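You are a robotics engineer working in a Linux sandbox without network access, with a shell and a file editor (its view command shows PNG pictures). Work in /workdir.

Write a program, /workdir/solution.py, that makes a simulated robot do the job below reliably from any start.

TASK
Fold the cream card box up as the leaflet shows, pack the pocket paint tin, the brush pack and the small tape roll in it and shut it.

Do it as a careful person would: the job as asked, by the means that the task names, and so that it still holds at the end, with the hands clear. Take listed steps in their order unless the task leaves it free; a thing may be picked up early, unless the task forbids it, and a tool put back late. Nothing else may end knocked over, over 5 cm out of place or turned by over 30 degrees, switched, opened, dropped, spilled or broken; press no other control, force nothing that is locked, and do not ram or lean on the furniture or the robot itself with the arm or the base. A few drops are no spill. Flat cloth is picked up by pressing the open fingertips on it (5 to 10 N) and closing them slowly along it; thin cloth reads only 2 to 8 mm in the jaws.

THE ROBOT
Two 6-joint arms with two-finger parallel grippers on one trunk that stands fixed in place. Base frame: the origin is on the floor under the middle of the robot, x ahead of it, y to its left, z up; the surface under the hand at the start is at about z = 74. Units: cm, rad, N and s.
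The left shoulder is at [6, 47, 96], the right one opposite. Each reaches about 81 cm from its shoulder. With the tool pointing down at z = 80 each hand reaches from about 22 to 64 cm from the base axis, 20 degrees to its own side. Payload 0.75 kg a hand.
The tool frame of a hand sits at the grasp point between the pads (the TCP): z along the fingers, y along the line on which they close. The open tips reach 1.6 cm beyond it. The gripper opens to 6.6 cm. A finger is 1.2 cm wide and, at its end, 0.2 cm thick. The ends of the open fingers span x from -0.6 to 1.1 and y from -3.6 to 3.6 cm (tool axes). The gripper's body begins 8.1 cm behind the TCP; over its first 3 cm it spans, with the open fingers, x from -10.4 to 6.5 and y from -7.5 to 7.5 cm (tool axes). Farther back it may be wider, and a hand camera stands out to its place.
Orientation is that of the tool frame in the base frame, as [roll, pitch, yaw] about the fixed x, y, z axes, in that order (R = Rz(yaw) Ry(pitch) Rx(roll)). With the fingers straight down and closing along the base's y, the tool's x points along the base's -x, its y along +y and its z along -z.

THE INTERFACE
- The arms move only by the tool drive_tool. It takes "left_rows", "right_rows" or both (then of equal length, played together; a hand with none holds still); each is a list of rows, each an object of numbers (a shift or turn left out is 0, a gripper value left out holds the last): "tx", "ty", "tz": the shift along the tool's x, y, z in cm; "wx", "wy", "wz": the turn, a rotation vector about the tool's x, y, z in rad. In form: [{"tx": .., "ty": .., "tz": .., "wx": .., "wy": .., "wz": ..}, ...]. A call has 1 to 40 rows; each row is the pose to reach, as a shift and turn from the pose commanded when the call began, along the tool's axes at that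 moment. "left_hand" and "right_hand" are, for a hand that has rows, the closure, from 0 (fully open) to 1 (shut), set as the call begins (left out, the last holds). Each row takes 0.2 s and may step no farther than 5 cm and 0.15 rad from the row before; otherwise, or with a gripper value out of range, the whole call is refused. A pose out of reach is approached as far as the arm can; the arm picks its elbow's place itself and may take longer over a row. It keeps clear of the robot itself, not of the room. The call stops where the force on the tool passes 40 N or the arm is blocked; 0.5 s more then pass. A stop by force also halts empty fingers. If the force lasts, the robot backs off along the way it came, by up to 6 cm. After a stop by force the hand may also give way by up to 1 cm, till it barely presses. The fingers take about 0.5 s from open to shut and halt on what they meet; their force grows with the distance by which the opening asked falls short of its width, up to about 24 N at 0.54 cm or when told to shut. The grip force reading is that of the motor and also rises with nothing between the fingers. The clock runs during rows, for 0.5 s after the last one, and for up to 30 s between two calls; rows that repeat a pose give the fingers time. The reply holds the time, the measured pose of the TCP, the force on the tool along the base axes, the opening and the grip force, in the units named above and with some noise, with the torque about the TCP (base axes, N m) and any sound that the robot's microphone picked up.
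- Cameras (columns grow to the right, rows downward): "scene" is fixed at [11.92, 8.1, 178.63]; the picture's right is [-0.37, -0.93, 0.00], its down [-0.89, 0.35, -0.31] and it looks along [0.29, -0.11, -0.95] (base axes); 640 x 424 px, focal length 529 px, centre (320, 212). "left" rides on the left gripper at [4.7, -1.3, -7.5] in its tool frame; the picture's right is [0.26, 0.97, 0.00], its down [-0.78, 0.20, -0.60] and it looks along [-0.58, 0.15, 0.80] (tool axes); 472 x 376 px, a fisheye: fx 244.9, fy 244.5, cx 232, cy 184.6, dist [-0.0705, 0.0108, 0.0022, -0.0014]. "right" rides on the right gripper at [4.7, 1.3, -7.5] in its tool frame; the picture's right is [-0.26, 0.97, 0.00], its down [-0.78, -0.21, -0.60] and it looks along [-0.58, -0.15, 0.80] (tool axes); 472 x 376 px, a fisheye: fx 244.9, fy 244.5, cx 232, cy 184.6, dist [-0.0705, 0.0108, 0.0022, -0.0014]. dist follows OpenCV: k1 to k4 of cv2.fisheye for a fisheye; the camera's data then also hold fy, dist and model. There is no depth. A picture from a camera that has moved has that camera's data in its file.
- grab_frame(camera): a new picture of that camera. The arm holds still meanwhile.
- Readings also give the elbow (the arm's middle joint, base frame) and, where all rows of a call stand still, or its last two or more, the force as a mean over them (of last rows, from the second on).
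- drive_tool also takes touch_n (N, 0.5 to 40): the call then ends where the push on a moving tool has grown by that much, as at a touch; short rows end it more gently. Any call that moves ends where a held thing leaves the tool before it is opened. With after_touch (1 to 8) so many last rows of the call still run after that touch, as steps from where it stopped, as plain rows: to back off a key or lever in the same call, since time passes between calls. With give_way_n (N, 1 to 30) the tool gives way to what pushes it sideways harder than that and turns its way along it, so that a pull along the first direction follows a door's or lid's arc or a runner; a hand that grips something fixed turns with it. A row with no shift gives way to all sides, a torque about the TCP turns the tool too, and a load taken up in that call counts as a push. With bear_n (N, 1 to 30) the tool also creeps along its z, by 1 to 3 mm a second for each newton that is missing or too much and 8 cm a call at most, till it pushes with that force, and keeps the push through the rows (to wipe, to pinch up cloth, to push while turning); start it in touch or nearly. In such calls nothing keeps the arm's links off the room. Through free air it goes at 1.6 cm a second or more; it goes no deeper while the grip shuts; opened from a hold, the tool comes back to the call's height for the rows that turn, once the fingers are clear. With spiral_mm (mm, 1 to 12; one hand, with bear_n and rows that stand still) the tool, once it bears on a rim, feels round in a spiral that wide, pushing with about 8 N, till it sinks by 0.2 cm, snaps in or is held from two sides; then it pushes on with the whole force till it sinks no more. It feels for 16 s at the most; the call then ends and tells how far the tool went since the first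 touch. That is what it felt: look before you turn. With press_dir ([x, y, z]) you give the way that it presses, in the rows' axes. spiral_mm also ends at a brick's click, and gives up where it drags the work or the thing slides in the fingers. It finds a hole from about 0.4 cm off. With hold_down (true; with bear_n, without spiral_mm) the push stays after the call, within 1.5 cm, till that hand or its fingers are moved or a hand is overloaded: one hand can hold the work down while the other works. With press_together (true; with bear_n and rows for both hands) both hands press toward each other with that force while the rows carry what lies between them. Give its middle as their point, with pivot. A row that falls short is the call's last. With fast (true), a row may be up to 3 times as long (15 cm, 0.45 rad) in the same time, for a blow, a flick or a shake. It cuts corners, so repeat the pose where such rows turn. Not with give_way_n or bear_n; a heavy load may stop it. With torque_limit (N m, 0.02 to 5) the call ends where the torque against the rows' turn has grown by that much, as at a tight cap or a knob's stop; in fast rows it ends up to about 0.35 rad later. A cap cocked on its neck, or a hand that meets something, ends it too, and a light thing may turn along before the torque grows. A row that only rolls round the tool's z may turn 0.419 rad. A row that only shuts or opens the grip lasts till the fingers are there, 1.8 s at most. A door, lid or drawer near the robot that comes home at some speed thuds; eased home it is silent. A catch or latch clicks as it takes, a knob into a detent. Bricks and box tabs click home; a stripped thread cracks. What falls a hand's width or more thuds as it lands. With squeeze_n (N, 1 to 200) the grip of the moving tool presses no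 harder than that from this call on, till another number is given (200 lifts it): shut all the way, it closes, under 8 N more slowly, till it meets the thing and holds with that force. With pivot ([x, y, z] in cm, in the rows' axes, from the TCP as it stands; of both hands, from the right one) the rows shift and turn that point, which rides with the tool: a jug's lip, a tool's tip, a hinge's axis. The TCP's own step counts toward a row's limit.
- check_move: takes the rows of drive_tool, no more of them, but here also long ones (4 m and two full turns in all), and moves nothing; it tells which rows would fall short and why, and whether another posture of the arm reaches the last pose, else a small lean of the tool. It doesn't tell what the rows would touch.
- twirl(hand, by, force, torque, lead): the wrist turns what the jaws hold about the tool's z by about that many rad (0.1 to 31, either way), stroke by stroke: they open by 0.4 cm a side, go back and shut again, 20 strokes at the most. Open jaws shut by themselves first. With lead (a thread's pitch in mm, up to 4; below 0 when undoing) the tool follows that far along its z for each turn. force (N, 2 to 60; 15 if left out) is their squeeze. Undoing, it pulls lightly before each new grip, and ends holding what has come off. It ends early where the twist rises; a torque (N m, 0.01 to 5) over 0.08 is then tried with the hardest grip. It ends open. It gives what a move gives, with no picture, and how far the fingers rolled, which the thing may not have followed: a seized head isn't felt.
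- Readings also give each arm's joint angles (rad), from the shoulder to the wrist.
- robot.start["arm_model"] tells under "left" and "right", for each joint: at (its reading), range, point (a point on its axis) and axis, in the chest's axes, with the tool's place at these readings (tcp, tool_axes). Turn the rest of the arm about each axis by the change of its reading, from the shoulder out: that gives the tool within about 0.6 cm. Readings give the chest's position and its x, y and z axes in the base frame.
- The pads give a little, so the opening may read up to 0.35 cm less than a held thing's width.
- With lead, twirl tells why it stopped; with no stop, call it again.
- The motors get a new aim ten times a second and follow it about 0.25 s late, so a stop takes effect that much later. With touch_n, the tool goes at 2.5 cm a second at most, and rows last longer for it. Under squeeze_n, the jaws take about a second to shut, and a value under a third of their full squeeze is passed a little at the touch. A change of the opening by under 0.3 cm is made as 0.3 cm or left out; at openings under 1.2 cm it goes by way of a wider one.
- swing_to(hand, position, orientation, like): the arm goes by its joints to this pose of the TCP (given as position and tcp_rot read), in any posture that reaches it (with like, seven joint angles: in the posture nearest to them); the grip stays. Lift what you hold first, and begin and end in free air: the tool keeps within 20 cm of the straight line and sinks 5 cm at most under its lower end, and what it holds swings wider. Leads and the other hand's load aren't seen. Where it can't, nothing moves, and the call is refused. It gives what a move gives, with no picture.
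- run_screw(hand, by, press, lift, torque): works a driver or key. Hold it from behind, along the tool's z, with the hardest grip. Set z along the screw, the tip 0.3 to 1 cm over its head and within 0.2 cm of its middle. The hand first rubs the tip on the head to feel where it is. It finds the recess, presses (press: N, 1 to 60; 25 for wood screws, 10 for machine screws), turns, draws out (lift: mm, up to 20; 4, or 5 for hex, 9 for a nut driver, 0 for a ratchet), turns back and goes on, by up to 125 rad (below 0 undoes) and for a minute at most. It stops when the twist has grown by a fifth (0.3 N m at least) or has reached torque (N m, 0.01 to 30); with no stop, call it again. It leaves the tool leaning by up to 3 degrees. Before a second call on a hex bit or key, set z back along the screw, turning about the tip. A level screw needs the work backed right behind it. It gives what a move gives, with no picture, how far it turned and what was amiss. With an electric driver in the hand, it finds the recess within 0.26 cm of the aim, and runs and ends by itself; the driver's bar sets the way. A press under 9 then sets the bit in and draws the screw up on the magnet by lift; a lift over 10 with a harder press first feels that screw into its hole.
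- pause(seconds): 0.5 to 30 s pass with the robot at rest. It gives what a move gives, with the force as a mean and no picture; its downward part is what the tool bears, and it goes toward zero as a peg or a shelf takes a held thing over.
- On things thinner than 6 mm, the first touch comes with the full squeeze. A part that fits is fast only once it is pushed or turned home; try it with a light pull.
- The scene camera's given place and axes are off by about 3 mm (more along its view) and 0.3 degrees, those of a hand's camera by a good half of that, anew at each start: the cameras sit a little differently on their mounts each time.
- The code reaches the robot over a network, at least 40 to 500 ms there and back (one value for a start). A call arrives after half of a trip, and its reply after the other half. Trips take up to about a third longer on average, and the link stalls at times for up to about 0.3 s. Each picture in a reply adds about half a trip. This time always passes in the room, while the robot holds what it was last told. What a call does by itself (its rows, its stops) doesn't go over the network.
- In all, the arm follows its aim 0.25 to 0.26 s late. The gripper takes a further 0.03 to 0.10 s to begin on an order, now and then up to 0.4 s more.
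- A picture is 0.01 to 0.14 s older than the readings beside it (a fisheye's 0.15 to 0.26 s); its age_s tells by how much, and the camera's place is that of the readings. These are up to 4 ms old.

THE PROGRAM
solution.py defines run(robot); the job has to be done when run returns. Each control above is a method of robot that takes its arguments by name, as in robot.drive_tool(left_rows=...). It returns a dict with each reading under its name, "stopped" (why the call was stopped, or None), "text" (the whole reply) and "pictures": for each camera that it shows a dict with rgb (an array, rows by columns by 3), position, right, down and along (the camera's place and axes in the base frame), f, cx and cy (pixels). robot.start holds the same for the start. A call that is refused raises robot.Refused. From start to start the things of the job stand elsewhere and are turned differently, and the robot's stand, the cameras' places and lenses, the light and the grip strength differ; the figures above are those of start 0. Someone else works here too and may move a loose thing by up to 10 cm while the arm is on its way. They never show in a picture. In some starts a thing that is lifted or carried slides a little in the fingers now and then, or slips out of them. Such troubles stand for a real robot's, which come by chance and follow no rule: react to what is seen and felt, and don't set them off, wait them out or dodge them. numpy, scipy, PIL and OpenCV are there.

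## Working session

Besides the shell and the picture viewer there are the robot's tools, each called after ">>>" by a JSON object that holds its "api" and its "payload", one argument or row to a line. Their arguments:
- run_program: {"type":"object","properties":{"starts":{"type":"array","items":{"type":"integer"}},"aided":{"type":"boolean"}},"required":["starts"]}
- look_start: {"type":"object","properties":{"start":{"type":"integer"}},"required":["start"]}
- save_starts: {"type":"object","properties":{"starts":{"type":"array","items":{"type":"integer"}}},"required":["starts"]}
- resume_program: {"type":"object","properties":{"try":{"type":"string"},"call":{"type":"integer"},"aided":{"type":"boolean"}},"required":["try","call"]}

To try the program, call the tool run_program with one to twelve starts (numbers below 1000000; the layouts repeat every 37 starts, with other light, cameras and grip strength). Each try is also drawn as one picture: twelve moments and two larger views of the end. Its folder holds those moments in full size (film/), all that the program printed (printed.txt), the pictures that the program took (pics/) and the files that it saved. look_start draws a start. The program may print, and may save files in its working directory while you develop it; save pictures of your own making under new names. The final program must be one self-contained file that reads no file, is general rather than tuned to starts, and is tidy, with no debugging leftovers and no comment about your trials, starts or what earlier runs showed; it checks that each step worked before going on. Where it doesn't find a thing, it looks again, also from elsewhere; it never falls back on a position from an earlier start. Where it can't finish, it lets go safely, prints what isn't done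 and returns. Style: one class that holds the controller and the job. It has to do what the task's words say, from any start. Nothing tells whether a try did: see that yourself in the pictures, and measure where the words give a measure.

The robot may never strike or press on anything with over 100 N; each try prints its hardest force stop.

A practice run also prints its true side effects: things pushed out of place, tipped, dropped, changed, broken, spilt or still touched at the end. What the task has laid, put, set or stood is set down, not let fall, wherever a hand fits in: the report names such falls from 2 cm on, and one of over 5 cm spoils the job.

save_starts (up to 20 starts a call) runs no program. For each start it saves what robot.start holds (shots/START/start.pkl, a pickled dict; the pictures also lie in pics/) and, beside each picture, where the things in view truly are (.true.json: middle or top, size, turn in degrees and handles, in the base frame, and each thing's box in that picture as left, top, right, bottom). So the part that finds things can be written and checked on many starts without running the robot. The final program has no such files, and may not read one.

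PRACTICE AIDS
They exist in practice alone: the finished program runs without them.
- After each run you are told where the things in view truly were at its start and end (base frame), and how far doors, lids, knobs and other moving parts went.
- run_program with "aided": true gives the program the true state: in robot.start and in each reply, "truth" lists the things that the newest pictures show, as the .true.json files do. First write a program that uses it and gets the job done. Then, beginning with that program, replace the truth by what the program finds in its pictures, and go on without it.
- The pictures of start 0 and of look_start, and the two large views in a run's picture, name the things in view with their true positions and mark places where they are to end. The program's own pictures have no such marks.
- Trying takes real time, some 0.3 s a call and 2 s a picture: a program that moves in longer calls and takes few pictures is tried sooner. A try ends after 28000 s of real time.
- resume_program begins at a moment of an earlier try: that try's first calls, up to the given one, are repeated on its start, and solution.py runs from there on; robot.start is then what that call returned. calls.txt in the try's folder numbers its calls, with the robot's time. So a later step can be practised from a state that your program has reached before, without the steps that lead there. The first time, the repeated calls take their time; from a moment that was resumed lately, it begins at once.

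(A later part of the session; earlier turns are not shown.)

>>> {"api": "run_program", "payload": {
  "starts": [1,2,5,7,10,12,13,16,0,4,6,8],
  "aided": true
}}

```text
start 1: the program ran to its end; ended at 2553 s after 1184 calls; force stops 4, the hardest at 53 N; side effects: none; picture: runs/061_start1/film.png
truly, at the start (base frame, cm): cream card box middle [36.8, 12.5, 74.1], turned 7.0 degrees; pocket paint tin middle [35.1, -20.9, 74.8], turned -109.0 degrees; cream card box inside top [36.8, 12.7, 74.3], turned 7.0 degrees; brush pack middle [48.5, -20.4, 74.8], turned 43.0 degrees; small tape roll middle [49.7, -9.9, 74.9], turned 159.0 degrees; cream card box inner wall middle [38.8, -3.5, 74.1], turned to 0.0 degrees (shut 90.0, open 0.0); cream card box left side middle [25.8, 11.1, 74.1], turned to 0.0 degrees (shut 90.0, open 0.0); cream card box wall top middle [38.5, -0.8, 74.1], turned to -0.0 degrees (shut 90.0, open 0.0); cream card box left front ear middle [27.2, 0.5, 74.1], turned to -0.0 degrees (shut 90.0, open 0.0); cream card box back wall middle [35.5, 23.1, 74.1], turned to -0.0 degrees (shut 90.0, open 0.0); cream card box front wall middle [38.2, 2.0, 74.1], turned to -0.0 degrees (shut 90.0, open 0.0); cream card box left back ear middle [24.5, 21.6, 74.1], turned to 0.0 degrees (shut 90.0, open 0.0); cream card box right side middle [47.8, 13.9, 74.1], turned to 0.0 degrees (shut 90.0, open 0.0); cream card box right back ear middle [46.5, 24.4, 74.1], turned to 0.0 degrees (shut 90.0, open 0.0); cream card box right front ear middle [49.2, 3.2, 74.1], turned to -0.0 degrees (shut 90.0, open 0.0); cream card box lid middle [34.2, 33.1, 74.1], turned to 0.0 degrees (shut 90.0, open 0.0)
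truly, at the end (base frame, cm): cream card box middle [38.4, -8.6, 74.1], turned -1.0 degrees; cream card box left back ear middle [32.7, -0.7, 76.5], turned to 89.4 degrees (shut 90.0, open 0.0); grey paint pot middle [30.5, 53.8, 75.2], turned 90.0 degrees; cream card box back wall middle [38.5, -0.3, 76.6], turned to 86.0 degrees (shut 90.0, open 0.0); cream card box left lid wing middle [30.4, -8.2, 79.3], turned to 96.8 degrees (shut 90.0, open 0.0); cream card box lid middle [38.4, -7.5, 81.0], turned to 79.2 degrees (shut 90.0, open 0.0); violet paint pot middle [37.1, 53.8, 75.2], turned 90.0 degrees; cream card box left side middle [29.8, -8.5, 76.6], turned to 91.5 degrees (shut 90.0, open 0.0); black paint pot middle [30.5, 60.2, 75.2], turned 90.0 degrees; ochre paint pot middle [43.7, 53.8, 75.2], turned 90.0 degrees; lemon yellow paint pot middle [37.1, 60.2, 75.2], turned 90.0 degrees; cream card box lid flap middle [38.3, -15.4, 81.0], turned to 89.1 degrees (shut 90.0, open 0.0); turquoise paint pot middle [43.7, 60.2, 75.2], turned 90.0 degrees; orange paint pot middle [30.5, 66.6, 75.2], turned 90.0 degrees; cream card box wall top middle [38.3, -16.4, 79.0], turned to 91.8 degrees (shut 90.0, open 0.0); rose pink paint pot middle [37.1, 66.6, 75.2], turned 90.0 degrees
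truly, parts that move: cream card box inner wall turns from 90 (shut) to 0 (open) degrees: 0 at the start, 0 to 138.1 on the way, 87.3 at the end; cream card box left side turns from 90 (shut) to 0 (open) degrees: 0 at the start, 0 to 159.2 on the way, 91.5 at the end; cream card box wall top turns from 90 (shut) to 0 (open) degrees: -0 at the start, -1.6 to 92.4 on the way, 91.8 at the end; cream card box left front ear turns from 90 (shut) to 0 (open) degrees: -0 at the start, -73.1 to 144.9 on the way, 89.6 at the end; cream card box back wall turns from 90 (shut) to 0 (open) degrees: -0 at the start, -1.3 to 90.7 on the way, 86 at the end; cream card box front wall turns from 90 (shut) to 0 (open) degrees: -0 at the start, -0 to 90.7 on the way, 89.4 at the end; cream card box left back ear turns from 90 (shut) to 0 (open) degrees: 0 at the start, -73.1 to 163 on the way, 89.4 at the end; cream card box right side turns from 90 (shut) to 0 (open) degrees: 0 at the start, 0 to 158.5 on the way, 91.5 at the end
Given up (the box is not to be seen). Not done: shut lid
in=87.0 N=92.0 rim=92.0 nf=90.0 bk=86.0 fr=89.0 nb=89.0 F=92.0 fb=89.0 ff=90.0 lid=79.0 flap=89.0 nw=97.0 fw=101.0 B=38.4,-8.6,0.0/-1/0

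start 2: the program ran to its end; ended at 2701 s after 1026 calls; force stops 0; side effects: none; picture: runs/061_start2/film.png
truly, at the start (base frame, cm): cream card box middle [38.2, 12.1, 74.1], turned 18.0 degrees; pocket paint tin middle [53.0, -14.2, 74.8], turned -125.0 degrees; cream card box inside top [38.1, 12.3, 74.3], turned 18.0 degrees; brush pack middle [39.9, -17.3, 74.8], turned -121.0 degrees; small tape roll middle [27.9, -18.0, 74.9], turned -41.0 degrees; cream card box left side middle [27.6, 8.7, 74.1], turned to 0.0 degrees (shut 90.0, open 0.0); cream card box back wall middle [34.9, 22.2, 74.1], turned to -0.0 degrees (shut 90.0, open 0.0); cream card box left back ear middle [24.4, 18.7, 74.1], turned to 0.0 degrees (shut 90.0, open 0.0); cream card box front wall middle [41.5, 2.0, 74.1], turned to -0.0 degrees (shut 90.0, open 0.0); cream card box left front ear middle [31.0, -1.6, 74.1], turned to -0.0 degrees (shut 90.0, open 0.0); cream card box right side middle [48.8, 15.6, 74.1], turned to 0.0 degrees (shut 90.0, open 0.0); cream card box wall top middle [42.4, -0.6, 74.1], turned to -0.0 degrees (shut 90.0, open 0.0); cream card box inner wall middle [43.2, -3.3, 74.1], turned to 0.0 degrees (shut 90.0, open 0.0); cream card box right back ear middle [45.5, 25.6, 74.1], turned to 0.0 degrees (shut 90.0, open 0.0); cream card box lid middle [31.8, 31.8, 74.1], turned to 0.0 degrees (shut 90.0, open 0.0); cream card box left lid wing middle [22.1, 29.0, 74.1], turned to 0.0 degrees (shut 90.0, open 0.0)
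truly, at the end (base frame, cm): cream card box middle [37.6, -8.5, 74.1], turned -1.0 degrees; pocket paint tin middle [34.1, -10.4, 75.1], turned -92.0 degrees; cream card box inside top [37.6, -8.3, 74.3], turned -1.0 degrees; brush pack middle [37.5, -3.4, 75.1], turned 178.0 degrees; small tape roll middle [40.7, -10.5, 75.2], turned -34.0 degrees; cream card box wall top middle [37.4, -16.3, 79.1], turned to 85.6 degrees (shut 90.0, open 0.0); cream card box left front ear middle [31.7, -16.1, 76.5], turned to 89.6 degrees (shut 90.0, open 0.0); cream card box front wall middle [37.4, -16.6, 76.6], turned to 89.4 degrees (shut 90.0, open 0.0); cream card box inner wall middle [37.4, -15.9, 76.7], turned to 93.5 degrees (shut 90.0, open 0.0); cream card box lid flap middle [37.4, -15.5, 76.4], turned to 84.9 degrees (shut 90.0, open 0.0); cream card box left side middle [29.0, -8.2, 76.6], turned to 91.5 degrees (shut 90.0, open 0.0); cream card box left lid wing middle [29.7, -7.8, 76.8], turned to 98.2 degrees (shut 90.0, open 0.0); cream card box lid middle [37.6, -7.8, 78.7], turned to 94.8 degrees (shut 90.0, open 0.0); cream card box left back ear middle [31.9, -0.5, 76.5], turned to 89.5 degrees (shut 90.0, open 0.0); cream card box back wall middle [37.8, -0.2, 76.6], turned to 87.6 degrees (shut 90.0, open 0.0); cream card box right lid wing middle [45.4, -8.2, 76.9], turned to 101.6 degrees (shut 90.0, open 0.0)
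truly, parts that move: cream card box left side turns from 90 (shut) to 0 (open) degrees: 0 at the start, 0 to 159.9 on the way, 91.5 at the end; cream card box back wall turns from 90 (shut) to 0 (open) degrees: -0 at the start, -1.2 to 90.7 on the way, 87.6 at the end; cream card box left back ear turns from 90 (shut) to 0 (open) degrees: 0 at the start, -75.3 to 160 on the way, 89.5 at the end; cream card box front wall turns from 90 (shut) to 0 (open) degrees: -0 at the start, -0 to 92.5 on the way, 89.4 at the end; cream card box left front ear turns from 90 (shut) to 0 (open) degrees: -0 at the start, -75.3 to 149.1 on the way, 89.6 at the end; cream card box right side turns from 90 (shut) to 0 (open) degrees: 0 at the start, 0 to 159.6 on the way, 91.5 at the end; cream card box wall top turns from 90 (shut) to 0 (open) degrees: -0 at the start, -0.1 to 88.3 on the way, 85.6 at the end; cream card box inner wall turns from 90 (shut) to 0 (open) degrees: 0 at the start, 0 to 137.6 on the way, 93.5 at the end
The box is folded, packed and shut.
N=92.0 bk=88.0 nb=90.0 fr=89.0 nf=90.0 F=92.0 rim=86.0 in=94.0 fb=90.0 lid=95.0 nw=98.0 flap=85.0 fw=102.0 ff=90.0 B=37.6,-8.5,0.0/-1/0

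start 5: the program ran to its end; ended at 2712 s after 1215 calls; force stops 1, the hardest at 40 N; side effects: none; picture: runs/061_start5/film.png
truly, at the start (base frame, cm): cream card box middle [45.4, 14.1, 74.1], turned 25.0 degrees; pocket paint tin middle [52.9, -9.8, 74.8], turned -68.0 degrees; cream card box inside top [45.3, 14.3, 74.3], turned 25.0 degrees; brush pack middle [35.3, -9.4, 74.8], turned 17.0 degrees; small tape roll middle [30.8, -16.9, 74.9], turned 177.0 degrees; cream card box left side middle [35.3, 9.4, 74.1], turned to 0.0 degrees (shut 90.0, open 0.0); cream card box left back ear middle [30.8, 19.0, 74.1], turned to 0.0 degrees (shut 90.0, open 0.0); cream card box back wall middle [40.9, 23.8, 74.1], turned to -0.0 degrees (shut 90.0, open 0.0); cream card box left front ear middle [39.8, -0.3, 74.1], turned to -0.0 degrees (shut 90.0, open 0.0); cream card box left lid wing middle [27.3, 28.9, 74.1], turned to 0.0 degrees (shut 90.0, open 0.0); cream card box front wall middle [49.8, 4.5, 74.1], turned to -0.0 degrees (shut 90.0, open 0.0); cream card box wall top middle [51.0, 2.0, 74.1], turned to -0.0 degrees (shut 90.0, open 0.0); cream card box lid middle [36.6, 32.9, 74.1], turned to 0.0 degrees (shut 90.0, open 0.0); cream card box inner wall middle [52.2, -0.5, 74.1], turned to 0.0 degrees (shut 90.0, open 0.0); cream card box right side middle [55.4, 18.8, 74.1], turned to 0.0 degrees (shut 90.0, open 0.0); cream card box right back ear middle [51.0, 28.4, 74.1], turned to 0.0 degrees (shut 90.0, open 0.0)
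truly, at the end (base frame, cm): cream card box middle [38.4, -7.5, 74.1], turned -1.0 degrees; cream card box inside top [38.4, -7.4, 74.3], turned -1.0 degrees; cream card box wall top middle [38.3, -15.4, 79.0], turned to 94.5 degrees (shut 90.0, open 0.0); cream card box front wall middle [38.3, -15.7, 76.6], turned to 89.5 degrees (shut 90.0, open 0.0); cream card box inner wall middle [38.3, -15.0, 76.6], turned to 84.6 degrees (shut 90.0, open 0.0); cream card box lid flap middle [38.3, -14.6, 76.4], turned to 84.9 degrees (shut 90.0, open 0.0); cream card box left side middle [29.8, -7.4, 76.6], turned to 91.1 degrees (shut 90.0, open 0.0); cream card box left lid wing middle [30.6, -6.9, 76.9], turned to 101.9 degrees (shut 90.0, open 0.0); cream card box lid middle [38.4, -6.8, 78.7], turned to 94.8 degrees (shut 90.0, open 0.0); cream card box back wall middle [38.6, 0.7, 76.6], turned to 87.6 degrees (shut 90.0, open 0.0); cream card box right side middle [47.0, -7.7, 76.6], turned to 90.9 degrees (shut 90.0, open 0.0); grey paint pot middle [35.5, 58.8, 75.2], turned 90.0 degrees; violet paint pot middle [42.1, 58.8, 75.2], turned 90.0 degrees; ochre paint pot middle [48.7, 58.8, 75.2], turned 90.0 degrees; black paint pot middle [35.5, 65.2, 75.2], turned 90.0 degrees
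truly, parts that move: cream card box left side turns from 90 (shut) to 0 (open) degrees: 0 at the start, 0 to 158.4 on the way, 91.1 at the end; cream card box left back ear turns from 90 (shut) to 0 (open) degrees: 0 at the start, -70.3 to 161 on the way, 89.5 at the end; cream card box back wall turns from 90 (shut) to 0 (open) degrees: -0 at the start, -1.2 to 90.6 on the way, 87.6 at the end; cream card box left front ear turns from 90 (shut) to 0 (open) degrees: -0 at the start, -70.4 to 146.5 on the way, 89.6 at the end; cream card box left lid wing turns from 90 (shut) to 0 (open) degrees: 0 at the start, 0 to 172 on the way, 101.9 at the end; cream card box front wall turns from 90 (shut) to 0 (open) degrees: -0 at the start, -0 to 91.7 on the way, 89.5 at the end; cream card box wall top turns from 90 (shut) to 0 (open) degrees: -0 at the start, -0.1 to 97.1 on the way, 94.5 at the end; cream card box lid turns from 90 (shut) to 0 (open) degrees: 0 at the start, -0.6 to 94.9 on the way, 94.8 at the end
The box is folded, packed and shut.
N=91.0 nb=90.0 bk=88.0 nf=90.0 nw=102.0 fr=90.0 rim=94.0 lid=95.0 in=85.0 F=91.0 fb=90.0 flap=85.0 fw=100.0 ff=90.0 B=38.4,-7.5,0.0/-1/0

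start 7: the program ran to its end; ended at 2365 s after 934 calls; force stops 0; side effects: none; picture: runs/061_start7/film.png
truly, at the start (base frame, cm): cream card box middle [40.8, 24.9, 74.1], turned -16.0 degrees; pocket paint tin middle [53.0, -7.5, 74.8], turned 91.0 degrees; cream card box inside top [40.9, 25.0, 74.3], turned -16.0 degrees; brush pack middle [33.8, 0.9, 74.8], turned -158.0 degrees; small tape roll middle [37.9, -9.1, 74.9], turned 159.0 degrees; cream card box left side middle [30.2, 27.9, 74.1], turned to 0.0 degrees (shut 90.0, open 0.0); cream card box left back ear middle [33.1, 38.1, 74.1], turned to 0.0 degrees (shut 90.0, open 0.0); cream card box back wall middle [43.8, 35.1, 74.1], turned to -0.0 degrees (shut 90.0, open 0.0); cream card box inner wall middle [36.4, 9.3, 74.1], turned to 0.0 degrees (shut 90.0, open 0.0); cream card box left front ear middle [27.2, 17.6, 74.1], turned to -0.0 degrees (shut 90.0, open 0.0); cream card box left lid wing middle [37.0, 47.9, 74.1], turned to 0.0 degrees (shut 90.0, open 0.0); cream card box front wall middle [37.9, 14.6, 74.1], turned to -0.0 degrees (shut 90.0, open 0.0); cream card box lid middle [46.6, 44.8, 74.1], turned to 0.0 degrees (shut 90.0, open 0.0); cream card box wall top middle [37.1, 12.0, 74.1], turned to -0.0 degrees (shut 90.0, open 0.0); cream card box right side middle [51.5, 21.8, 74.1], turned to 0.0 degrees (shut 90.0, open 0.0); cream card box right back ear middle [54.4, 31.9, 74.1], turned to 0.0 degrees (shut 90.0, open 0.0)
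truly, at the end (base frame, cm): cream card box middle [37.9, -7.7, 74.1], turned -2.0 degrees; cream card box inside top [37.9, -7.5, 74.3], turned -2.0 degrees; cream card box wall top middle [37.7, -15.5, 79.0], turned to 92.6 degrees (shut 90.0, open 0.0); cream card box front wall middle [37.7, -15.8, 76.6], turned to 89.4 degrees (shut 90.0, open 0.0); cream card box inner wall middle [37.7, -15.1, 76.6], turned to 86.6 degrees (shut 90.0, open 0.0); cream card box left side middle [29.3, -7.4, 76.6], turned to 91.5 degrees (shut 90.0, open 0.0); cream card box left lid wing middle [30.0, -7.0, 76.8], turned to 97.8 degrees (shut 90.0, open 0.0); cream card box lid middle [37.9, -6.9, 78.7], turned to 94.8 degrees (shut 90.0, open 0.0); cream card box back wall middle [38.2, 0.6, 76.6], turned to 87.6 degrees (shut 90.0, open 0.0); cream card box right side middle [46.5, -7.9, 76.6], turned to 91.5 degrees (shut 90.0, open 0.0); box leaflet middle [69.6, 19.6, 87.3], turned -90.0 degrees; grey paint pot middle [30.5, 63.8, 75.2], turned 90.0 degrees; violet paint pot middle [37.1, 63.8, 75.2], turned 90.0 degrees; ochre paint pot middle [43.7, 63.8, 75.2], turned 90.0 degrees
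truly, parts that move: cream card box left side turns from 90 (shut) to 0 (open) degrees: 0 at the start, 0 to 159.8 on the way, 91.5 at the end; cream card box left back ear turns from 90 (shut) to 0 (open) degrees: 0 at the start, -75 to 161.4 on the way, 89.5 at the end; cream card box back wall turns from 90 (shut) to 0 (open) degrees: -0 at the start, -1.2 to 90.7 on the way, 87.6 at the end; cream card box inner wall turns from 90 (shut) to 0 (open) degrees: 0 at the start, -0.1 to 139.9 on the way, 86.6 at the end; cream card box left front ear turns from 90 (shut) to 0 (open) degrees: -0 at the start, -75 to 144.1 on the way, 89.6 at the end; cream card box left lid wing turns from 90 (shut) to 0 (open) degrees: 0 at the start, 0 to 165 on the way, 97.8 at the end; cream card box front wall turns from 90 (shut) to 0 (open) degrees: -0 at the start, -0 to 90.7 on the way, 89.4 at the end; cream card box lid turns from 90 (shut) to 0 (open) degrees: 0 at the start, -0.5 to 94.9 on the way, 94.8 at the end
The box is folded, packed and shut.
N=92.0 nb=90.0 bk=88.0 in=87.0 nf=90.0 nw=98.0 fr=89.0 lid=95.0 rim=93.0 F=92.0 fb=90.0 flap=85.0 ff=90.0 fw=100.0 B=37.9,-7.7,0.0/-2/0

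start 10: the program ran to its end; ended at 2094 s after 982 calls; force stops 2, the hardest at 40 N; side effects: none; picture: runs/061_start10/film.png
truly, at the start (base frame, cm): cream card box middle [44.5, 18.7, 74.1], turned -6.0 degrees; pocket paint tin middle [59.6, -8.5, 74.8], turned -31.0 degrees; cream card box inside top [44.6, 18.9, 74.3], turned -6.0 degrees; brush pack middle [49.6, -9.4, 74.8], turned 98.0 degrees; small tape roll middle [61.6, -18.3, 74.9], turned 123.0 degrees; cream card box inner wall middle [42.9, 2.6, 74.1], turned to 0.0 degrees (shut 90.0, open 0.0); cream card box wall top middle [43.2, 5.3, 74.1], turned to -0.0 degrees (shut 90.0, open 0.0); cream card box left front ear middle [32.4, 9.1, 74.1], turned to -0.0 degrees (shut 90.0, open 0.0); cream card box left side middle [33.5, 19.8, 74.1], turned to 0.0 degrees (shut 90.0, open 0.0); cream card box front wall middle [43.5, 8.1, 74.1], turned to -0.0 degrees (shut 90.0, open 0.0); cream card box left back ear middle [34.6, 30.3, 74.1], turned to 0.0 degrees (shut 90.0, open 0.0); cream card box right front ear middle [54.5, 6.9, 74.1], turned to -0.0 degrees (shut 90.0, open 0.0); cream card box back wall middle [45.6, 29.3, 74.1], turned to -0.0 degrees (shut 90.0, open 0.0); cream card box right side middle [55.6, 17.6, 74.1], turned to 0.0 degrees (shut 90.0, open 0.0); cream card box left lid wing middle [36.6, 40.6, 74.1], turned to 0.0 degrees (shut 90.0, open 0.0); cream card box right back ear middle [56.6, 28.1, 74.1], turned to 0.0 degrees (shut 90.0, open 0.0)
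truly, at the end (base frame, cm): cream card box inside top [39.6, -7.2, 74.3], turned -1.0 degrees; cream card box wall top middle [39.5, -15.2, 79.0], turned to 91.8 degrees (shut 90.0, open 0.0); cream card box front wall middle [39.5, -15.6, 76.6], turned to 89.4 degrees (shut 90.0, open 0.0); cream card box inner wall middle [39.5, -14.8, 76.6], turned to 87.4 degrees (shut 90.0, open 0.0); cream card box left side middle [31.0, -7.3, 76.6], turned to 91.5 degrees (shut 90.0, open 0.0); cream card box left lid wing middle [31.7, -6.8, 76.8], turned to 97.5 degrees (shut 90.0, open 0.0); cream card box back wall middle [39.7, 0.9, 76.6], turned to 87.6 degrees (shut 90.0, open 0.0); cream card box lid middle [39.6, -6.7, 78.7], turned to 94.8 degrees (shut 90.0, open 0.0); cream card box right side middle [48.2, -7.5, 76.6], turned to 91.4 degrees (shut 90.0, open 0.0); grey paint pot middle [40.5, 58.8, 75.2], turned 90.0 degrees; violet paint pot middle [47.1, 58.8, 75.2], turned 90.0 degrees; ochre paint pot middle [53.7, 58.8, 75.2], turned 90.0 degrees; black paint pot middle [40.5, 65.2, 75.2], turned 90.0 degrees
truly, parts that move: cream card box inner wall turns from 90 (shut) to 0 (open) degrees: 0 at the start, 0 to 134.9 on the way, 87.4 at the end; cream card box wall top turns from 90 (shut) to 0 (open) degrees: -0 at the start, -2.3 to 93.8 on the way, 91.8 at the end; cream card box left front ear turns from 90 (shut) to 0 (open) degrees: -0 at the start, -74 to 143.9 on the way, 89.6 at the end; cream card box left side turns from 90 (shut) to 0 (open) degrees: 0 at the start, 0 to 159.5 on the way, 91.5 at the end; cream card box front wall turns from 90 (shut) to 0 (open) degrees: -0 at the start, -0 to 90.7 on the way, 89.4 at the end; cream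 card box left back ear turns from 90 (shut) to 0 (open) degrees: 0 at the start, -73.9 to 162.9 on the way, 89.5 at the end; cream card box right front ear turns from 90 (shut) to 0 (open) degrees: -0 at the start, -57.7 to 143.5 on the way, 89.6 at the end; cream card box back wall turns from 90 (shut) to 0 (open) degrees: -0 at the start, -1.3 to 90.6 on the way, 87.6 at the end
The box is folded, packed and shut.
in=87.0 rim=92.0 nf=90.0 N=92.0 fr=89.0 nb=90.0 ff=90.0 bk=88.0 F=91.0 nw=98.0 fb=90.0 lid=95.0 flap=85.0 fw=100.0 B=39.6,-7.4,0.0/-1/0

start 12: the program ran to its end; ended at 2478 s after 1147 calls; force stops 5, the hardest at 49 N; side effects: none; picture: runs/061_start12/film.png
truly, at the start (base frame, cm): cream card box middle [38.9, -4.8, 74.1], turned 17.0 degrees; pocket paint tin middle [40.6, -29.6, 74.8], turned -35.0 degrees; cream card box inside top [38.9, -4.6, 74.3], turned 17.0 degrees; brush pack middle [54.4, -29.5, 74.8], turned 89.0 degrees; small tape roll middle [28.8, -28.0, 74.9], turned 75.0 degrees; cream card box back wall middle [35.7, 5.4, 74.1], turned to -0.0 degrees (shut 90.0, open 0.0); cream card box left back ear middle [25.1, 2.0, 74.1], turned to 0.0 degrees (shut 90.0, open 0.0); cream card box left side middle [28.3, -8.1, 74.1], turned to 0.0 degrees (shut 90.0, open 0.0); cream card box right back ear middle [46.3, 8.6, 74.1], turned to 0.0 degrees (shut 90.0, open 0.0); cream card box right side middle [49.5, -1.4, 74.1], turned to 0.0 degrees (shut 90.0, open 0.0); cream card box lid middle [32.7, 15.0, 74.1], turned to 0.0 degrees (shut 90.0, open 0.0); cream card box front wall middle [42.1, -14.9, 74.1], turned to -0.0 degrees (shut 90.0, open 0.0); cream card box left lid wing middle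 [23.0, 12.3, 74.1], turned to 0.0 degrees (shut 90.0, open 0.0); cream card box left front ear middle [31.5, -18.3, 74.1], turned to -0.0 degrees (shut 90.0, open 0.0); cream card box right lid wing middle [42.2, 18.3, 74.1], turned to 0.0 degrees (shut 90.0, open 0.0); cream card box wall top middle [42.9, -17.6, 74.1], turned to -0.0 degrees (shut 90.0, open 0.0)
truly, at the end (base frame, cm): cream card box middle [38.7, -7.5, 74.1], turned 1.0 degrees; cream card box wall top middle [38.8, -15.4, 79.0], turned to 93.0 degrees (shut 90.0, open 0.0); cream card box lid flap middle [38.8, -14.5, 78.1], turned to 89.7 degrees (shut 90.0, open 0.0); cream card box front wall middle [38.8, -15.7, 76.6], turned to 89.4 degrees (shut 90.0, open 0.0); cream card box inner wall middle [38.8, -15.0, 76.6], turned to 86.2 degrees (shut 90.0, open 0.0); grey paint pot middle [30.5, 43.8, 75.2], turned 90.0 degrees; violet paint pot middle [37.1, 43.8, 75.2], turned 90.0 degrees; cream card box left lid wing middle [30.8, -7.3, 77.7], turned to 100.8 degrees (shut 90.0, open 0.0); ochre paint pot middle [43.7, 43.8, 75.2], turned 90.0 degrees; cream card box left side middle [30.1, -7.6, 76.6], turned to 91.4 degrees (shut 90.0, open 0.0); cream card box lid middle [38.7, -6.7, 79.6], turned to 89.0 degrees (shut 90.0, open 0.0); cream card box back wall middle [38.5, 0.8, 76.6], turned to 87.1 degrees (shut 90.0, open 0.0); black paint pot middle [30.5, 50.2, 75.2], turned 90.0 degrees; lemon yellow paint pot middle [37.1, 50.2, 75.2], turned 90.0 degrees; turquoise paint pot middle [43.7, 50.2, 75.2], turned 90.0 degrees; cream card box right side middle [47.3, -7.4, 76.6], turned to 91.4 degrees (shut 90.0, open 0.0)
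truly, parts that move: cream card box back wall turns from 90 (shut) to 0 (open) degrees: -0 at the start, -1.2 to 90.6 on the way, 87.1 at the end; cream card box left back ear turns from 90 (shut) to 0 (open) degrees: 0 at the start, -68.5 to 163.8 on the way, 89.5 at the end; cream card box left side turns from 90 (shut) to 0 (open) degrees: 0 at the start, 0 to 157.9 on the way, 91.4 at the end; cream card box right back ear turns from 90 (shut) to 0 (open) degrees: 0 at the start, -48.6 to 158.9 on the way, 89.5 at the end; cream card box right side turns from 90 (shut) to 0 (open) degrees: 0 at the start, 0 to 153.6 on the way, 91.4 at the end; cream card box lid turns from 90 (shut) to 0 (open) degrees: 0 at the start, -0.5 to 89.2 on the way, 89 at the end; cream card box front wall turns from 90 (shut) to 0 (open) degrees: -0 at the start, -0 to 90.7 on the way, 89.4 at the end; cream card box left lid wing turns from 90 (shut) to 0 (open) degrees: 0 at the start, 0 to 171.8 on the way, 100.8 at the end
Given up (shutting the lid). Not done: shut lid
bk=87.0 nb=90.0 N=91.0 fb=90.0 F=91.0 lid=89.0 fr=89.0 nw=101.0 nf=90.0 fw=97.0 rim=93.0 flap=90.0 in=86.0 ff=90.0 B=38.7,-7.5,0.0/1/0

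start 13: the program ran to its end; ended at 2928 s after 1193 calls; force stops 2, the hardest at 40 N; side effects: none; picture: runs/061_start13/film.png
truly, at the start (base frame, cm): cream card box middle [39.9, 2.0, 74.1], turned 0.0 degrees; pocket paint tin middle [62.4, -29.0, 74.8], turned -166.0 degrees; cream card box inside top [39.9, 2.2, 74.3], turned 0.0 degrees; brush pack middle [41.8, -26.2, 74.8], turned 32.0 degrees; small tape roll middle [28.0, -22.1, 74.9], turned 157.0 degrees; cream card box left side middle [28.8, 2.1, 74.1], turned to 0.0 degrees (shut 90.0, open 0.0); cream card box front wall middle [39.9, -8.6, 74.1], turned to -0.0 degrees (shut 90.0, open 0.0); cream card box back wall middle [39.9, 12.7, 74.1], turned to -0.0 degrees (shut 90.0, open 0.0); cream card box left front ear middle [28.8, -8.7, 74.1], turned to -0.0 degrees (shut 90.0, open 0.0); cream card box left back ear middle [28.8, 12.7, 74.1], turned to 0.0 degrees (shut 90.0, open 0.0); cream card box wall top middle [39.9, -11.4, 74.1], turned to -0.0 degrees (shut 90.0, open 0.0); cream card box right side middle [51.0, 2.0, 74.1], turned to 0.0 degrees (shut 90.0, open 0.0); cream card box inner wall middle [39.9, -14.1, 74.1], turned to 0.0 degrees (shut 90.0, open 0.0); cream card box right front ear middle [51.0, -8.7, 74.1], turned to -0.0 degrees (shut 90.0, open 0.0); cream card box right back ear middle [51.0, 12.6, 74.1], turned to 0.0 degrees (shut 90.0, open 0.0); cream card box lid middle [40.0, 22.8, 74.1], turned to 0.0 degrees (shut 90.0, open 0.0)
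truly, at the end (base frame, cm): cream card box middle [39.0, -8.5, 74.1], turned -2.0 degrees; cream card box inside top [39.0, -8.3, 74.3], turned -2.0 degrees; cream card box wall top middle [38.7, -16.3, 79.0], turned to 94.8 degrees (shut 90.0, open 0.0); cream card box front wall middle [38.7, -16.7, 76.6], turned to 89.5 degrees (shut 90.0, open 0.0); cream card box inner wall middle [38.7, -15.9, 76.6], turned to 84.4 degrees (shut 90.0, open 0.0); grey paint pot middle [30.5, 43.8, 75.2], turned 90.0 degrees; violet paint pot middle [37.1, 43.8, 75.2], turned 90.0 degrees; cream card box left side middle [30.3, -8.2, 76.6], turned to 91.0 degrees (shut 90.0, open 0.0); cream card box left lid wing middle [31.0, -7.7, 76.8], turned to 97.3 degrees (shut 90.0, open 0.0); cream card box lid middle [39.0, -7.8, 78.7], turned to 94.8 degrees (shut 90.0, open 0.0); ochre paint pot middle [43.7, 43.8, 75.2], turned 90.0 degrees; cream card box back wall middle [39.2, -0.2, 76.6], turned to 87.6 degrees (shut 90.0, open 0.0); lemon yellow paint pot middle [37.1, 50.2, 75.2], turned 90.0 degrees; cream card box right side middle [47.5, -8.8, 76.6], turned to 91.2 degrees (shut 90.0, open 0.0); turquoise paint pot middle [43.7, 50.2, 75.2], turned 90.0 degrees; round mixing cup middle [51.7, 45.0, 74.9], turned 90.0 degrees
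truly, parts that move: cream card box left side turns from 90 (shut) to 0 (open) degrees: 0 at the start, 0 to 158.3 on the way, 91 at the end; cream card box front wall turns from 90 (shut) to 0 (open) degrees: -0 at the start, -0 to 90.5 on the way, 89.5 at the end; cream card box back wall turns from 90 (shut) to 0 (open) degrees: -0 at the start, -1.2 to 90.7 on the way, 87.6 at the end; cream card box left front ear turns from 90 (shut) to 0 (open) degrees: -0 at the start, -70.2 to 149.2 on the way, 89.6 at the end; cream card box left back ear turns from 90 (shut) to 0 (open) degrees: 0 at the start, -70.2 to 163.7 on the way, 89.5 at the end; cream card box wall top turns from 90 (shut) to 0 (open) degrees: -0 at the start, -0 to 98.2 on the way, 94.8 at the end; cream card box right side turns from 90 (shut) to 0 (open) degrees: 0 at the start, 0 to 158.5 on the way, 91.2 at the end; cream card box inner wall turns from 90 (shut) to 0 (open) degrees: 0 at the start, 0 to 109.6 on the way, 84.4 at the end
The box is folded, packed and shut.
N=91.0 fr=90.0 bk=88.0 nf=90.0 nb=90.0 rim=95.0 F=91.0 in=84.0 ff=90.0 fb=90.0 lid=95.0 nw=97.0 flap=85.0 fw=98.0 B=39.0,-8.5,0.0/-2/0

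start 16: the program ran to its end; ended at 2544 s after 1222 calls; force stops 3, the hardest at 53 N; side effects: none; picture: runs/061_start16/film.png
truly, at the start (base frame, cm): cream card box middle [35.1, 8.8, 74.1], turned 13.0 degrees; pocket paint tin middle [51.7, -22.2, 74.8], turned -91.0 degrees; cream card box inside top [35.1, 8.9, 74.3], turned 13.0 degrees; brush pack middle [43.6, -18.8, 74.8], turned 75.0 degrees; small tape roll middle [30.5, -17.5, 74.9], turned -60.0 degrees; cream card box front wall middle [37.6, -1.6, 74.1], turned to -0.0 degrees (shut 90.0, open 0.0); cream card box left side middle [24.3, 6.2, 74.1], turned to 0.0 degrees (shut 90.0, open 0.0); cream card box back wall middle [32.6, 19.1, 74.1], turned to -0.0 degrees (shut 90.0, open 0.0); cream card box right side middle [45.9, 11.4, 74.1], turned to 0.0 degrees (shut 90.0, open 0.0); cream card box wall top middle [38.3, -4.3, 74.1], turned to -0.0 degrees (shut 90.0, open 0.0); cream card box left front ear middle [26.8, -4.3, 74.1], turned to -0.0 degrees (shut 90.0, open 0.0); cream card box inner wall middle [38.9, -6.9, 74.1], turned to 0.0 degrees (shut 90.0, open 0.0); cream card box left back ear middle [21.9, 16.5, 74.1], turned to 0.0 degrees (shut 90.0, open 0.0); cream card box right front ear middle [48.4, 0.9, 74.1], turned to -0.0 degrees (shut 90.0, open 0.0); cream card box right back ear middle [43.5, 21.6, 74.1], turned to 0.0 degrees (shut 90.0, open 0.0); cream card box lid middle [30.3, 28.9, 74.1], turned to 0.0 degrees (shut 90.0, open 0.0)
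truly, at the end (base frame, cm): cream card box inside top [38.5, -7.3, 74.3], turned -1.0 degrees; cream card box wall top middle [38.4, -15.3, 79.0], turned to 93.2 degrees (shut 90.0, open 0.0); cream card box front wall middle [38.4, -15.6, 76.6], turned to 89.4 degrees (shut 90.0, open 0.0); cream card box inner wall middle [38.4, -14.9, 76.6], turned to 85.9 degrees (shut 90.0, open 0.0); grey paint pot middle [30.5, 48.8, 75.2], turned 90.0 degrees; violet paint pot middle [37.1, 48.8, 75.2], turned 90.0 degrees; cream card box left side middle [29.9, -7.3, 76.6], turned to 91.5 degrees (shut 90.0, open 0.0); cream card box left lid wing middle [30.5, -6.8, 76.8], turned to 96.3 degrees (shut 90.0, open 0.0); cream card box lid middle [38.5, -6.7, 78.7], turned to 94.8 degrees (shut 90.0, open 0.0); ochre paint pot middle [43.7, 48.8, 75.2], turned 90.0 degrees; cream card box back wall middle [38.6, 0.8, 76.6], turned to 87.6 degrees (shut 90.0, open 0.0); cream card box right side middle [47.1, -7.6, 76.6], turned to 91.5 degrees (shut 90.0, open 0.0); lemon yellow paint pot middle [37.1, 55.2, 75.2], turned 90.0 degrees; turquoise paint pot middle [43.7, 55.2, 75.2], turned 90.0 degrees; round mixing cup middle [51.7, 50.0, 74.9], turned 90.0 degrees; rose pink paint pot middle [37.1, 61.6, 75.2], turned 90.0 degrees
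truly, parts that move: cream card box front wall turns from 90 (shut) to 0 (open) degrees: -0 at the start, -0 to 90.7 on the way, 89.4 at the end; cream card box left side turns from 90 (shut) to 0 (open) degrees: 0 at the start, 0 to 160 on the way, 91.5 at the end; cream card box back wall turns from 90 (shut) to 0 (open) degrees: -0 at the start, -1.2 to 90.7 on the way, 87.6 at the end; cream card box right side turns from 90 (shut) to 0 (open) degrees: 0 at the start, 0 to 159.7 on the way, 91.5 at the end; cream card box wall top turns from 90 (shut) to 0 (open) degrees: -0 at the start, -1.8 to 95 on the way, 93.2 at the end; cream card box left front ear turns from 90 (shut) to 0 (open) degrees: -0 at the start, -75.8 to 153.6 on the way, 89.6 at the end; cream card box inner wall turns from 90 (shut) to 0 (open) degrees: 0 at the start, 0 to 139.3 on the way, 85.9 at the end; cream card box left back ear turns from 90 (shut) to 0 (open) degrees: 0 at the start, -75.7 to 165 on the way, 89.5 at the end
The box is folded, packed and shut.
fr=89.0 N=92.0 bk=88.0 F=92.0 rim=93.0 nf=90.0 in=86.0 nb=90.0 ff=90.0 fb=90.0 lid=95.0 flap=85.0 fw=99.0 nw=96.0 B=38.5,-7.5,0.0/-1/0

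start 0: the program ran to its end; ended at 1871 s after 913 calls; force stops 1, the hardest at 47 N; side effects: none; picture: runs/061_start0/film.png
truly, at the start (base frame, cm): cream card box middle [36.5, 7.1, 74.1], turned -17.0 degrees; pocket paint tin middle [58.5, -17.4, 74.8], turned -103.0 degrees; cream card box inside top [36.5, 7.3, 74.3], turned -17.0 degrees; brush pack middle [38.4, -21.1, 74.8], turned -50.0 degrees; small tape roll middle [28.3, -18.5, 74.9], turned 4.0 degrees; cream card box left side middle [25.9, 10.4, 74.1], turned to 0.0 degrees (shut 90.0, open 0.0); cream card box back wall middle [39.7, 17.2, 74.1], turned to -0.0 degrees (shut 90.0, open 0.0); cream card box left back ear middle [29.0, 20.5, 74.1], turned to 0.0 degrees (shut 90.0, open 0.0); cream card box front wall middle [33.3, -3.1, 74.1], turned to -0.0 degrees (shut 90.0, open 0.0); cream card box right side middle [47.1, 3.8, 74.1], turned to 0.0 degrees (shut 90.0, open 0.0); cream card box left front ear middle [22.7, 0.1, 74.1], turned to -0.0 degrees (shut 90.0, open 0.0); cream card box inner wall middle [31.7, -8.3, 74.1], turned to 0.0 degrees (shut 90.0, open 0.0); cream card box right back ear middle [50.2, 13.9, 74.1], turned to 0.0 degrees (shut 90.0, open 0.0); cream card box wall top middle [32.5, -5.7, 74.1], turned to -0.0 degrees (shut 90.0, open 0.0); cream card box lid middle [42.7, 26.9, 74.1], turned to 0.0 degrees (shut 90.0, open 0.0); cream card box right front ear middle [43.9, -6.5, 74.1], turned to -0.0 degrees (shut 90.0, open 0.0)
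truly, at the end (base frame, cm): cream card box inside top [39.0, -7.1, 74.3], turned -1.0 degrees; cream card box wall top middle [38.9, -15.1, 79.1], turned to 90.4 degrees (shut 90.0, open 0.0); cream card box front wall middle [38.9, -15.5, 76.6], turned to 89.4 degrees (shut 90.0, open 0.0); cream card box inner wall middle [38.9, -14.8, 76.6], turned to 88.8 degrees (shut 90.0, open 0.0); cream card box lid flap middle [38.9, -14.3, 76.4], turned to 84.9 degrees (shut 90.0, open 0.0); cream card box left side middle [30.4, -7.2, 76.6], turned to 91.5 degrees (shut 90.0, open 0.0); cream card box left lid wing middle [31.1, -6.8, 76.8], turned to 98.2 degrees (shut 90.0, open 0.0); cream card box lid middle [39.0, -6.6, 78.7], turned to 94.8 degrees (shut 90.0, open 0.0); cream card box back wall middle [39.1, 1.0, 76.6], turned to 87.6 degrees (shut 90.0, open 0.0); grey paint pot middle [30.5, 53.8, 75.2], turned 90.0 degrees; cream card box right side middle [47.6, -7.4, 76.6], turned to 91.5 degrees (shut 90.0, open 0.0); violet paint pot middle [37.1, 53.8, 75.2], turned 90.0 degrees; ochre paint pot middle [43.7, 53.8, 75.2], turned 90.0 degrees; black paint pot middle [30.5, 60.2, 75.2], turned 90.0 degrees; lemon yellow paint pot middle [37.1, 60.2, 75.2], turned 90.0 degrees; round mixing cup middle [51.7, 55.0, 74.9], turned 90.0 degrees
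truly, parts that move: cream card box left side turns from 90 (shut) to 0 (open) degrees: 0 at the start, 0 to 159 on the way, 91.5 at the end; cream card box back wall turns from 90 (shut) to 0 (open) degrees: -0 at the start, -1.2 to 90.7 on the way, 87.6 at the end; cream card box left back ear turns from 90 (shut) to 0 (open) degrees: 0 at the start, -72.4 to 162.6 on the way, 89.5 at the end; cream card box front wall turns from 90 (shut) to 0 (open) degrees: -0 at the start, -0 to 90.6 on the way, 89.4 at the end; cream card box right side turns from 90 (shut) to 0 (open) degrees: 0 at the start, 0 to 158.3 on the way, 91.5 at the end; cream card box left front ear turns from 90 (shut) to 0 (open) degrees: -0 at the start, -72.4 to 146.7 on the way, 89.6 at the end; cream card box inner wall turns from 90 (shut) to 0 (open) degrees: 0 at the start, 0 to 139 on the way, 88.8 at the end; cream card box right back ear turns from 90 (shut) to 0 (open) degrees: 0 at the start, -66.6 to 164 on the way, 89.5 at the end
The box is folded, packed and shut.
N=92.0 bk=88.0 nb=90.0 fr=89.0 F=92.0 nf=90.0 in=89.0 fb=90.0 rim=90.0 lid=95.0 ff=90.0 nw=98.0 flap=85.0 fw=101.0 B=39.0,-7.3,0.0/-1/0

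start 4: the program ran to its end; ended at 2936 s after 1231 calls; force stops 1, the hardest at 40 N; side effects: none; picture: runs/061_start4/film.png
truly, at the start (base frame, cm): cream card box middle [44.3, 5.4, 74.1], turned -7.0 degrees; pocket paint tin middle [63.2, -18.0, 74.8], turned -57.0 degrees; cream card box inside top [44.3, 5.6, 74.3], turned -7.0 degrees; brush pack middle [42.5, -19.5, 74.8], turned 140.0 degrees; small tape roll middle [27.4, -16.0, 74.9], turned -57.0 degrees; cream card box back wall middle [45.6, 15.9, 74.1], turned to -0.0 degrees (shut 90.0, open 0.0); cream card box left back ear middle [34.6, 17.3, 74.1], turned to 0.0 degrees (shut 90.0, open 0.0); cream card box left side middle [33.2, 6.8, 74.1], turned to 0.0 degrees (shut 90.0, open 0.0); cream card box lid middle [46.9, 25.9, 74.1], turned to 0.0 degrees (shut 90.0, open 0.0); cream card box left lid wing middle [36.9, 27.5, 74.1], turned to 0.0 degrees (shut 90.0, open 0.0); cream card box right back ear middle [56.6, 14.5, 74.1], turned to 0.0 degrees (shut 90.0, open 0.0); cream card box right side middle [55.3, 4.0, 74.1], turned to 0.0 degrees (shut 90.0, open 0.0); cream card box front wall middle [42.9, -5.2, 74.1], turned to -0.0 degrees (shut 90.0, open 0.0); cream card box left front ear middle [31.9, -3.9, 74.1], turned to -0.0 degrees (shut 90.0, open 0.0); cream card box wall top middle [42.6, -7.9, 74.1], turned to -0.0 degrees (shut 90.0, open 0.0); cream card box right lid wing middle [56.9, 25.0, 74.1], turned to 0.0 degrees (shut 90.0, open 0.0)
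truly, at the end (base frame, cm): cream card box middle [38.3, -7.5, 74.1], turned 0.0 degrees; pocket paint tin middle [35.1, -9.5, 75.1], turned -91.0 degrees; cream card box inside top [38.3, -7.3, 74.3], turned 0.0 degrees; brush pack middle [38.3, -2.5, 75.1], turned 180.0 degrees; small tape roll middle [41.6, -9.5, 75.2], turned -57.0 degrees; cream card box wall top middle [38.4, -15.4, 79.0], turned to 93.4 degrees (shut 90.0, open 0.0); cream card box left front ear middle [32.7, -15.4, 76.5], turned to 89.6 degrees (shut 90.0, open 0.0); cream card box front wall middle [38.4, -15.7, 76.6], turned to 89.4 degrees (shut 90.0, open 0.0); cream card box inner wall middle [38.4, -15.0, 76.6], turned to 85.8 degrees (shut 90.0, open 0.0); cream card box lid flap middle [38.4, -14.5, 76.6], turned to 85.5 degrees (shut 90.0, open 0.0); cream card box left side middle [29.8, -7.5, 76.6], turned to 91.5 degrees (shut 90.0, open 0.0); cream card box left lid wing middle [30.4, -7.1, 76.9], turned to 97.7 degrees (shut 90.0, open 0.0); cream card box lid middle [38.3, -6.8, 78.8], turned to 94.2 degrees (shut 90.0, open 0.0); cream card box left back ear middle [32.5, 0.3, 76.5], turned to 89.5 degrees (shut 90.0, open 0.0); cream card box back wall middle [38.3, 0.7, 76.6], turned to 87.6 degrees (shut 90.0, open 0.0); grey paint pot middle [30.5, 53.8, 75.2], turned 90.0 degrees
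truly, parts that move: cream card box back wall turns from 90 (shut) to 0 (open) degrees: -0 at the start, -1.3 to 90.6 on the way, 87.6 at the end; cream card box left back ear turns from 90 (shut) to 0 (open) degrees: 0 at the start, -71.7 to 161.1 on the way, 89.5 at the end; cream card box left side turns from 90 (shut) to 0 (open) degrees: 0 at the start, 0 to 158.7 on the way, 91.5 at the end; cream card box lid turns from 90 (shut) to 0 (open) degrees: 0 at the start, -0.9 to 94.9 on the way, 94.2 at the end; cream card box left lid wing turns from 90 (shut) to 0 (open) degrees: 0 at the start, 0 to 163.8 on the way, 97.7 at the end; cream card box right back ear turns from 90 (shut) to 0 (open) degrees: 0 at the start, -72.8 to 162 on the way, 89.5 at the end; cream card box right side turns from 90 (shut) to 0 (open) degrees: 0 at the start, 0 to 159.2 on the way, 91.5 at the end; cream card box front wall turns from 90 (shut) to 0 (open) degrees: -0 at the start, -0 to 90.7 on the way, 89.4 at the end
The box is folded, packed and shut.
bk=88.0 nb=90.0 N=92.0 lid=94.0 nw=98.0 fb=90.0 F=92.0 fr=89.0 nf=90.0 rim=93.0 fw=102.0 flap=86.0 in=86.0 ff=90.0 B=38.3,-7.5,0.0/0/0

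start 6: the program ran to its end; ended at 2053 s after 970 calls; force stops 1, the hardest at 46 N; side effects: none; picture: runs/061_start6/film.png
truly, at the start (base frame, cm): cream card box middle [44.6, 6.9, 74.1], turned -19.0 degrees; pocket paint tin middle [60.8, -18.1, 74.8], turned 4.0 degrees; cream card box inside top [44.7, 7.1, 74.3], turned -19.0 degrees; brush pack middle [48.9, -19.5, 74.8], turned -49.0 degrees; small tape roll middle [36.0, -16.6, 74.9], turned 62.0 degrees; cream card box left side middle [34.1, 10.5, 74.1], turned to 0.0 degrees (shut 90.0, open 0.0); cream card box inner wall middle [39.4, -8.4, 74.1], turned to 0.0 degrees (shut 90.0, open 0.0); cream card box left back ear middle [37.5, 20.5, 74.1], turned to 0.0 degrees (shut 90.0, open 0.0); cream card box wall top middle [40.3, -5.8, 74.1], turned to -0.0 degrees (shut 90.0, open 0.0); cream card box left front ear middle [30.7, 0.3, 74.1], turned to -0.0 degrees (shut 90.0, open 0.0); cream card box front wall middle [41.2, -3.2, 74.1], turned to -0.0 degrees (shut 90.0, open 0.0); cream card box back wall middle [48.0, 17.0, 74.1], turned to -0.0 degrees (shut 90.0, open 0.0); cream card box right front ear middle [51.7, -6.8, 74.1], turned to -0.0 degrees (shut 90.0, open 0.0); cream card box left lid wing middle [41.8, 30.1, 74.1], turned to 0.0 degrees (shut 90.0, open 0.0); cream card box lid middle [51.3, 26.5, 74.1], turned to 0.0 degrees (shut 90.0, open 0.0); cream card box right side middle [55.1, 3.3, 74.1], turned to 0.0 degrees (shut 90.0, open 0.0)
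truly, at the end (base frame, cm): cream card box middle [37.7, -8.4, 74.1], turned -1.0 degrees; pocket paint tin middle [34.6, -8.5, 75.1], turned 88.0 degrees; cream card box inside top [37.7, -8.2, 74.3], turned -1.0 degrees; brush pack middle [38.2, -2.4, 75.1], turned -2.0 degrees; small tape roll middle [40.9, -10.1, 75.2], turned 62.0 degrees; cream card box wall top middle [37.6, -16.3, 79.2], turned to 64.5 degrees (shut 90.0, open 0.0); cream card box left front ear middle [31.9, -16.1, 76.6], turned to 89.6 degrees (shut 90.0, open 0.0); cream card box front wall middle [37.6, -16.6, 76.6], turned to 89.1 degrees (shut 90.0, open 0.0); cream card box inner wall middle [37.6, -15.5, 77.0], turned to 104.4 degrees (shut 90.0, open 0.0); cream card box lid flap middle [37.6, -15.0, 76.4], turned to 96.7 degrees (shut 90.0, open 0.0); cream card box left side middle [29.1, -8.2, 76.6], turned to 90.5 degrees (shut 90.0, open 0.0); cream card box left lid wing middle [29.8, -7.7, 76.8], turned to 96.8 degrees (shut 90.0, open 0.0); cream card box lid middle [37.8, -7.7, 78.7], turned to 95.0 degrees (shut 90.0, open 0.0); cream card box left back ear middle [32.0, -0.4, 76.6], turned to 89.5 degrees (shut 90.0, open 0.0); cream card box back wall middle [37.9, -0.1, 76.6], turned to 87.6 degrees (shut 90.0, open 0.0); cream card box right lid wing middle [45.7, -8.1, 76.8], turned to 98.0 degrees (shut 90.0, open 0.0)
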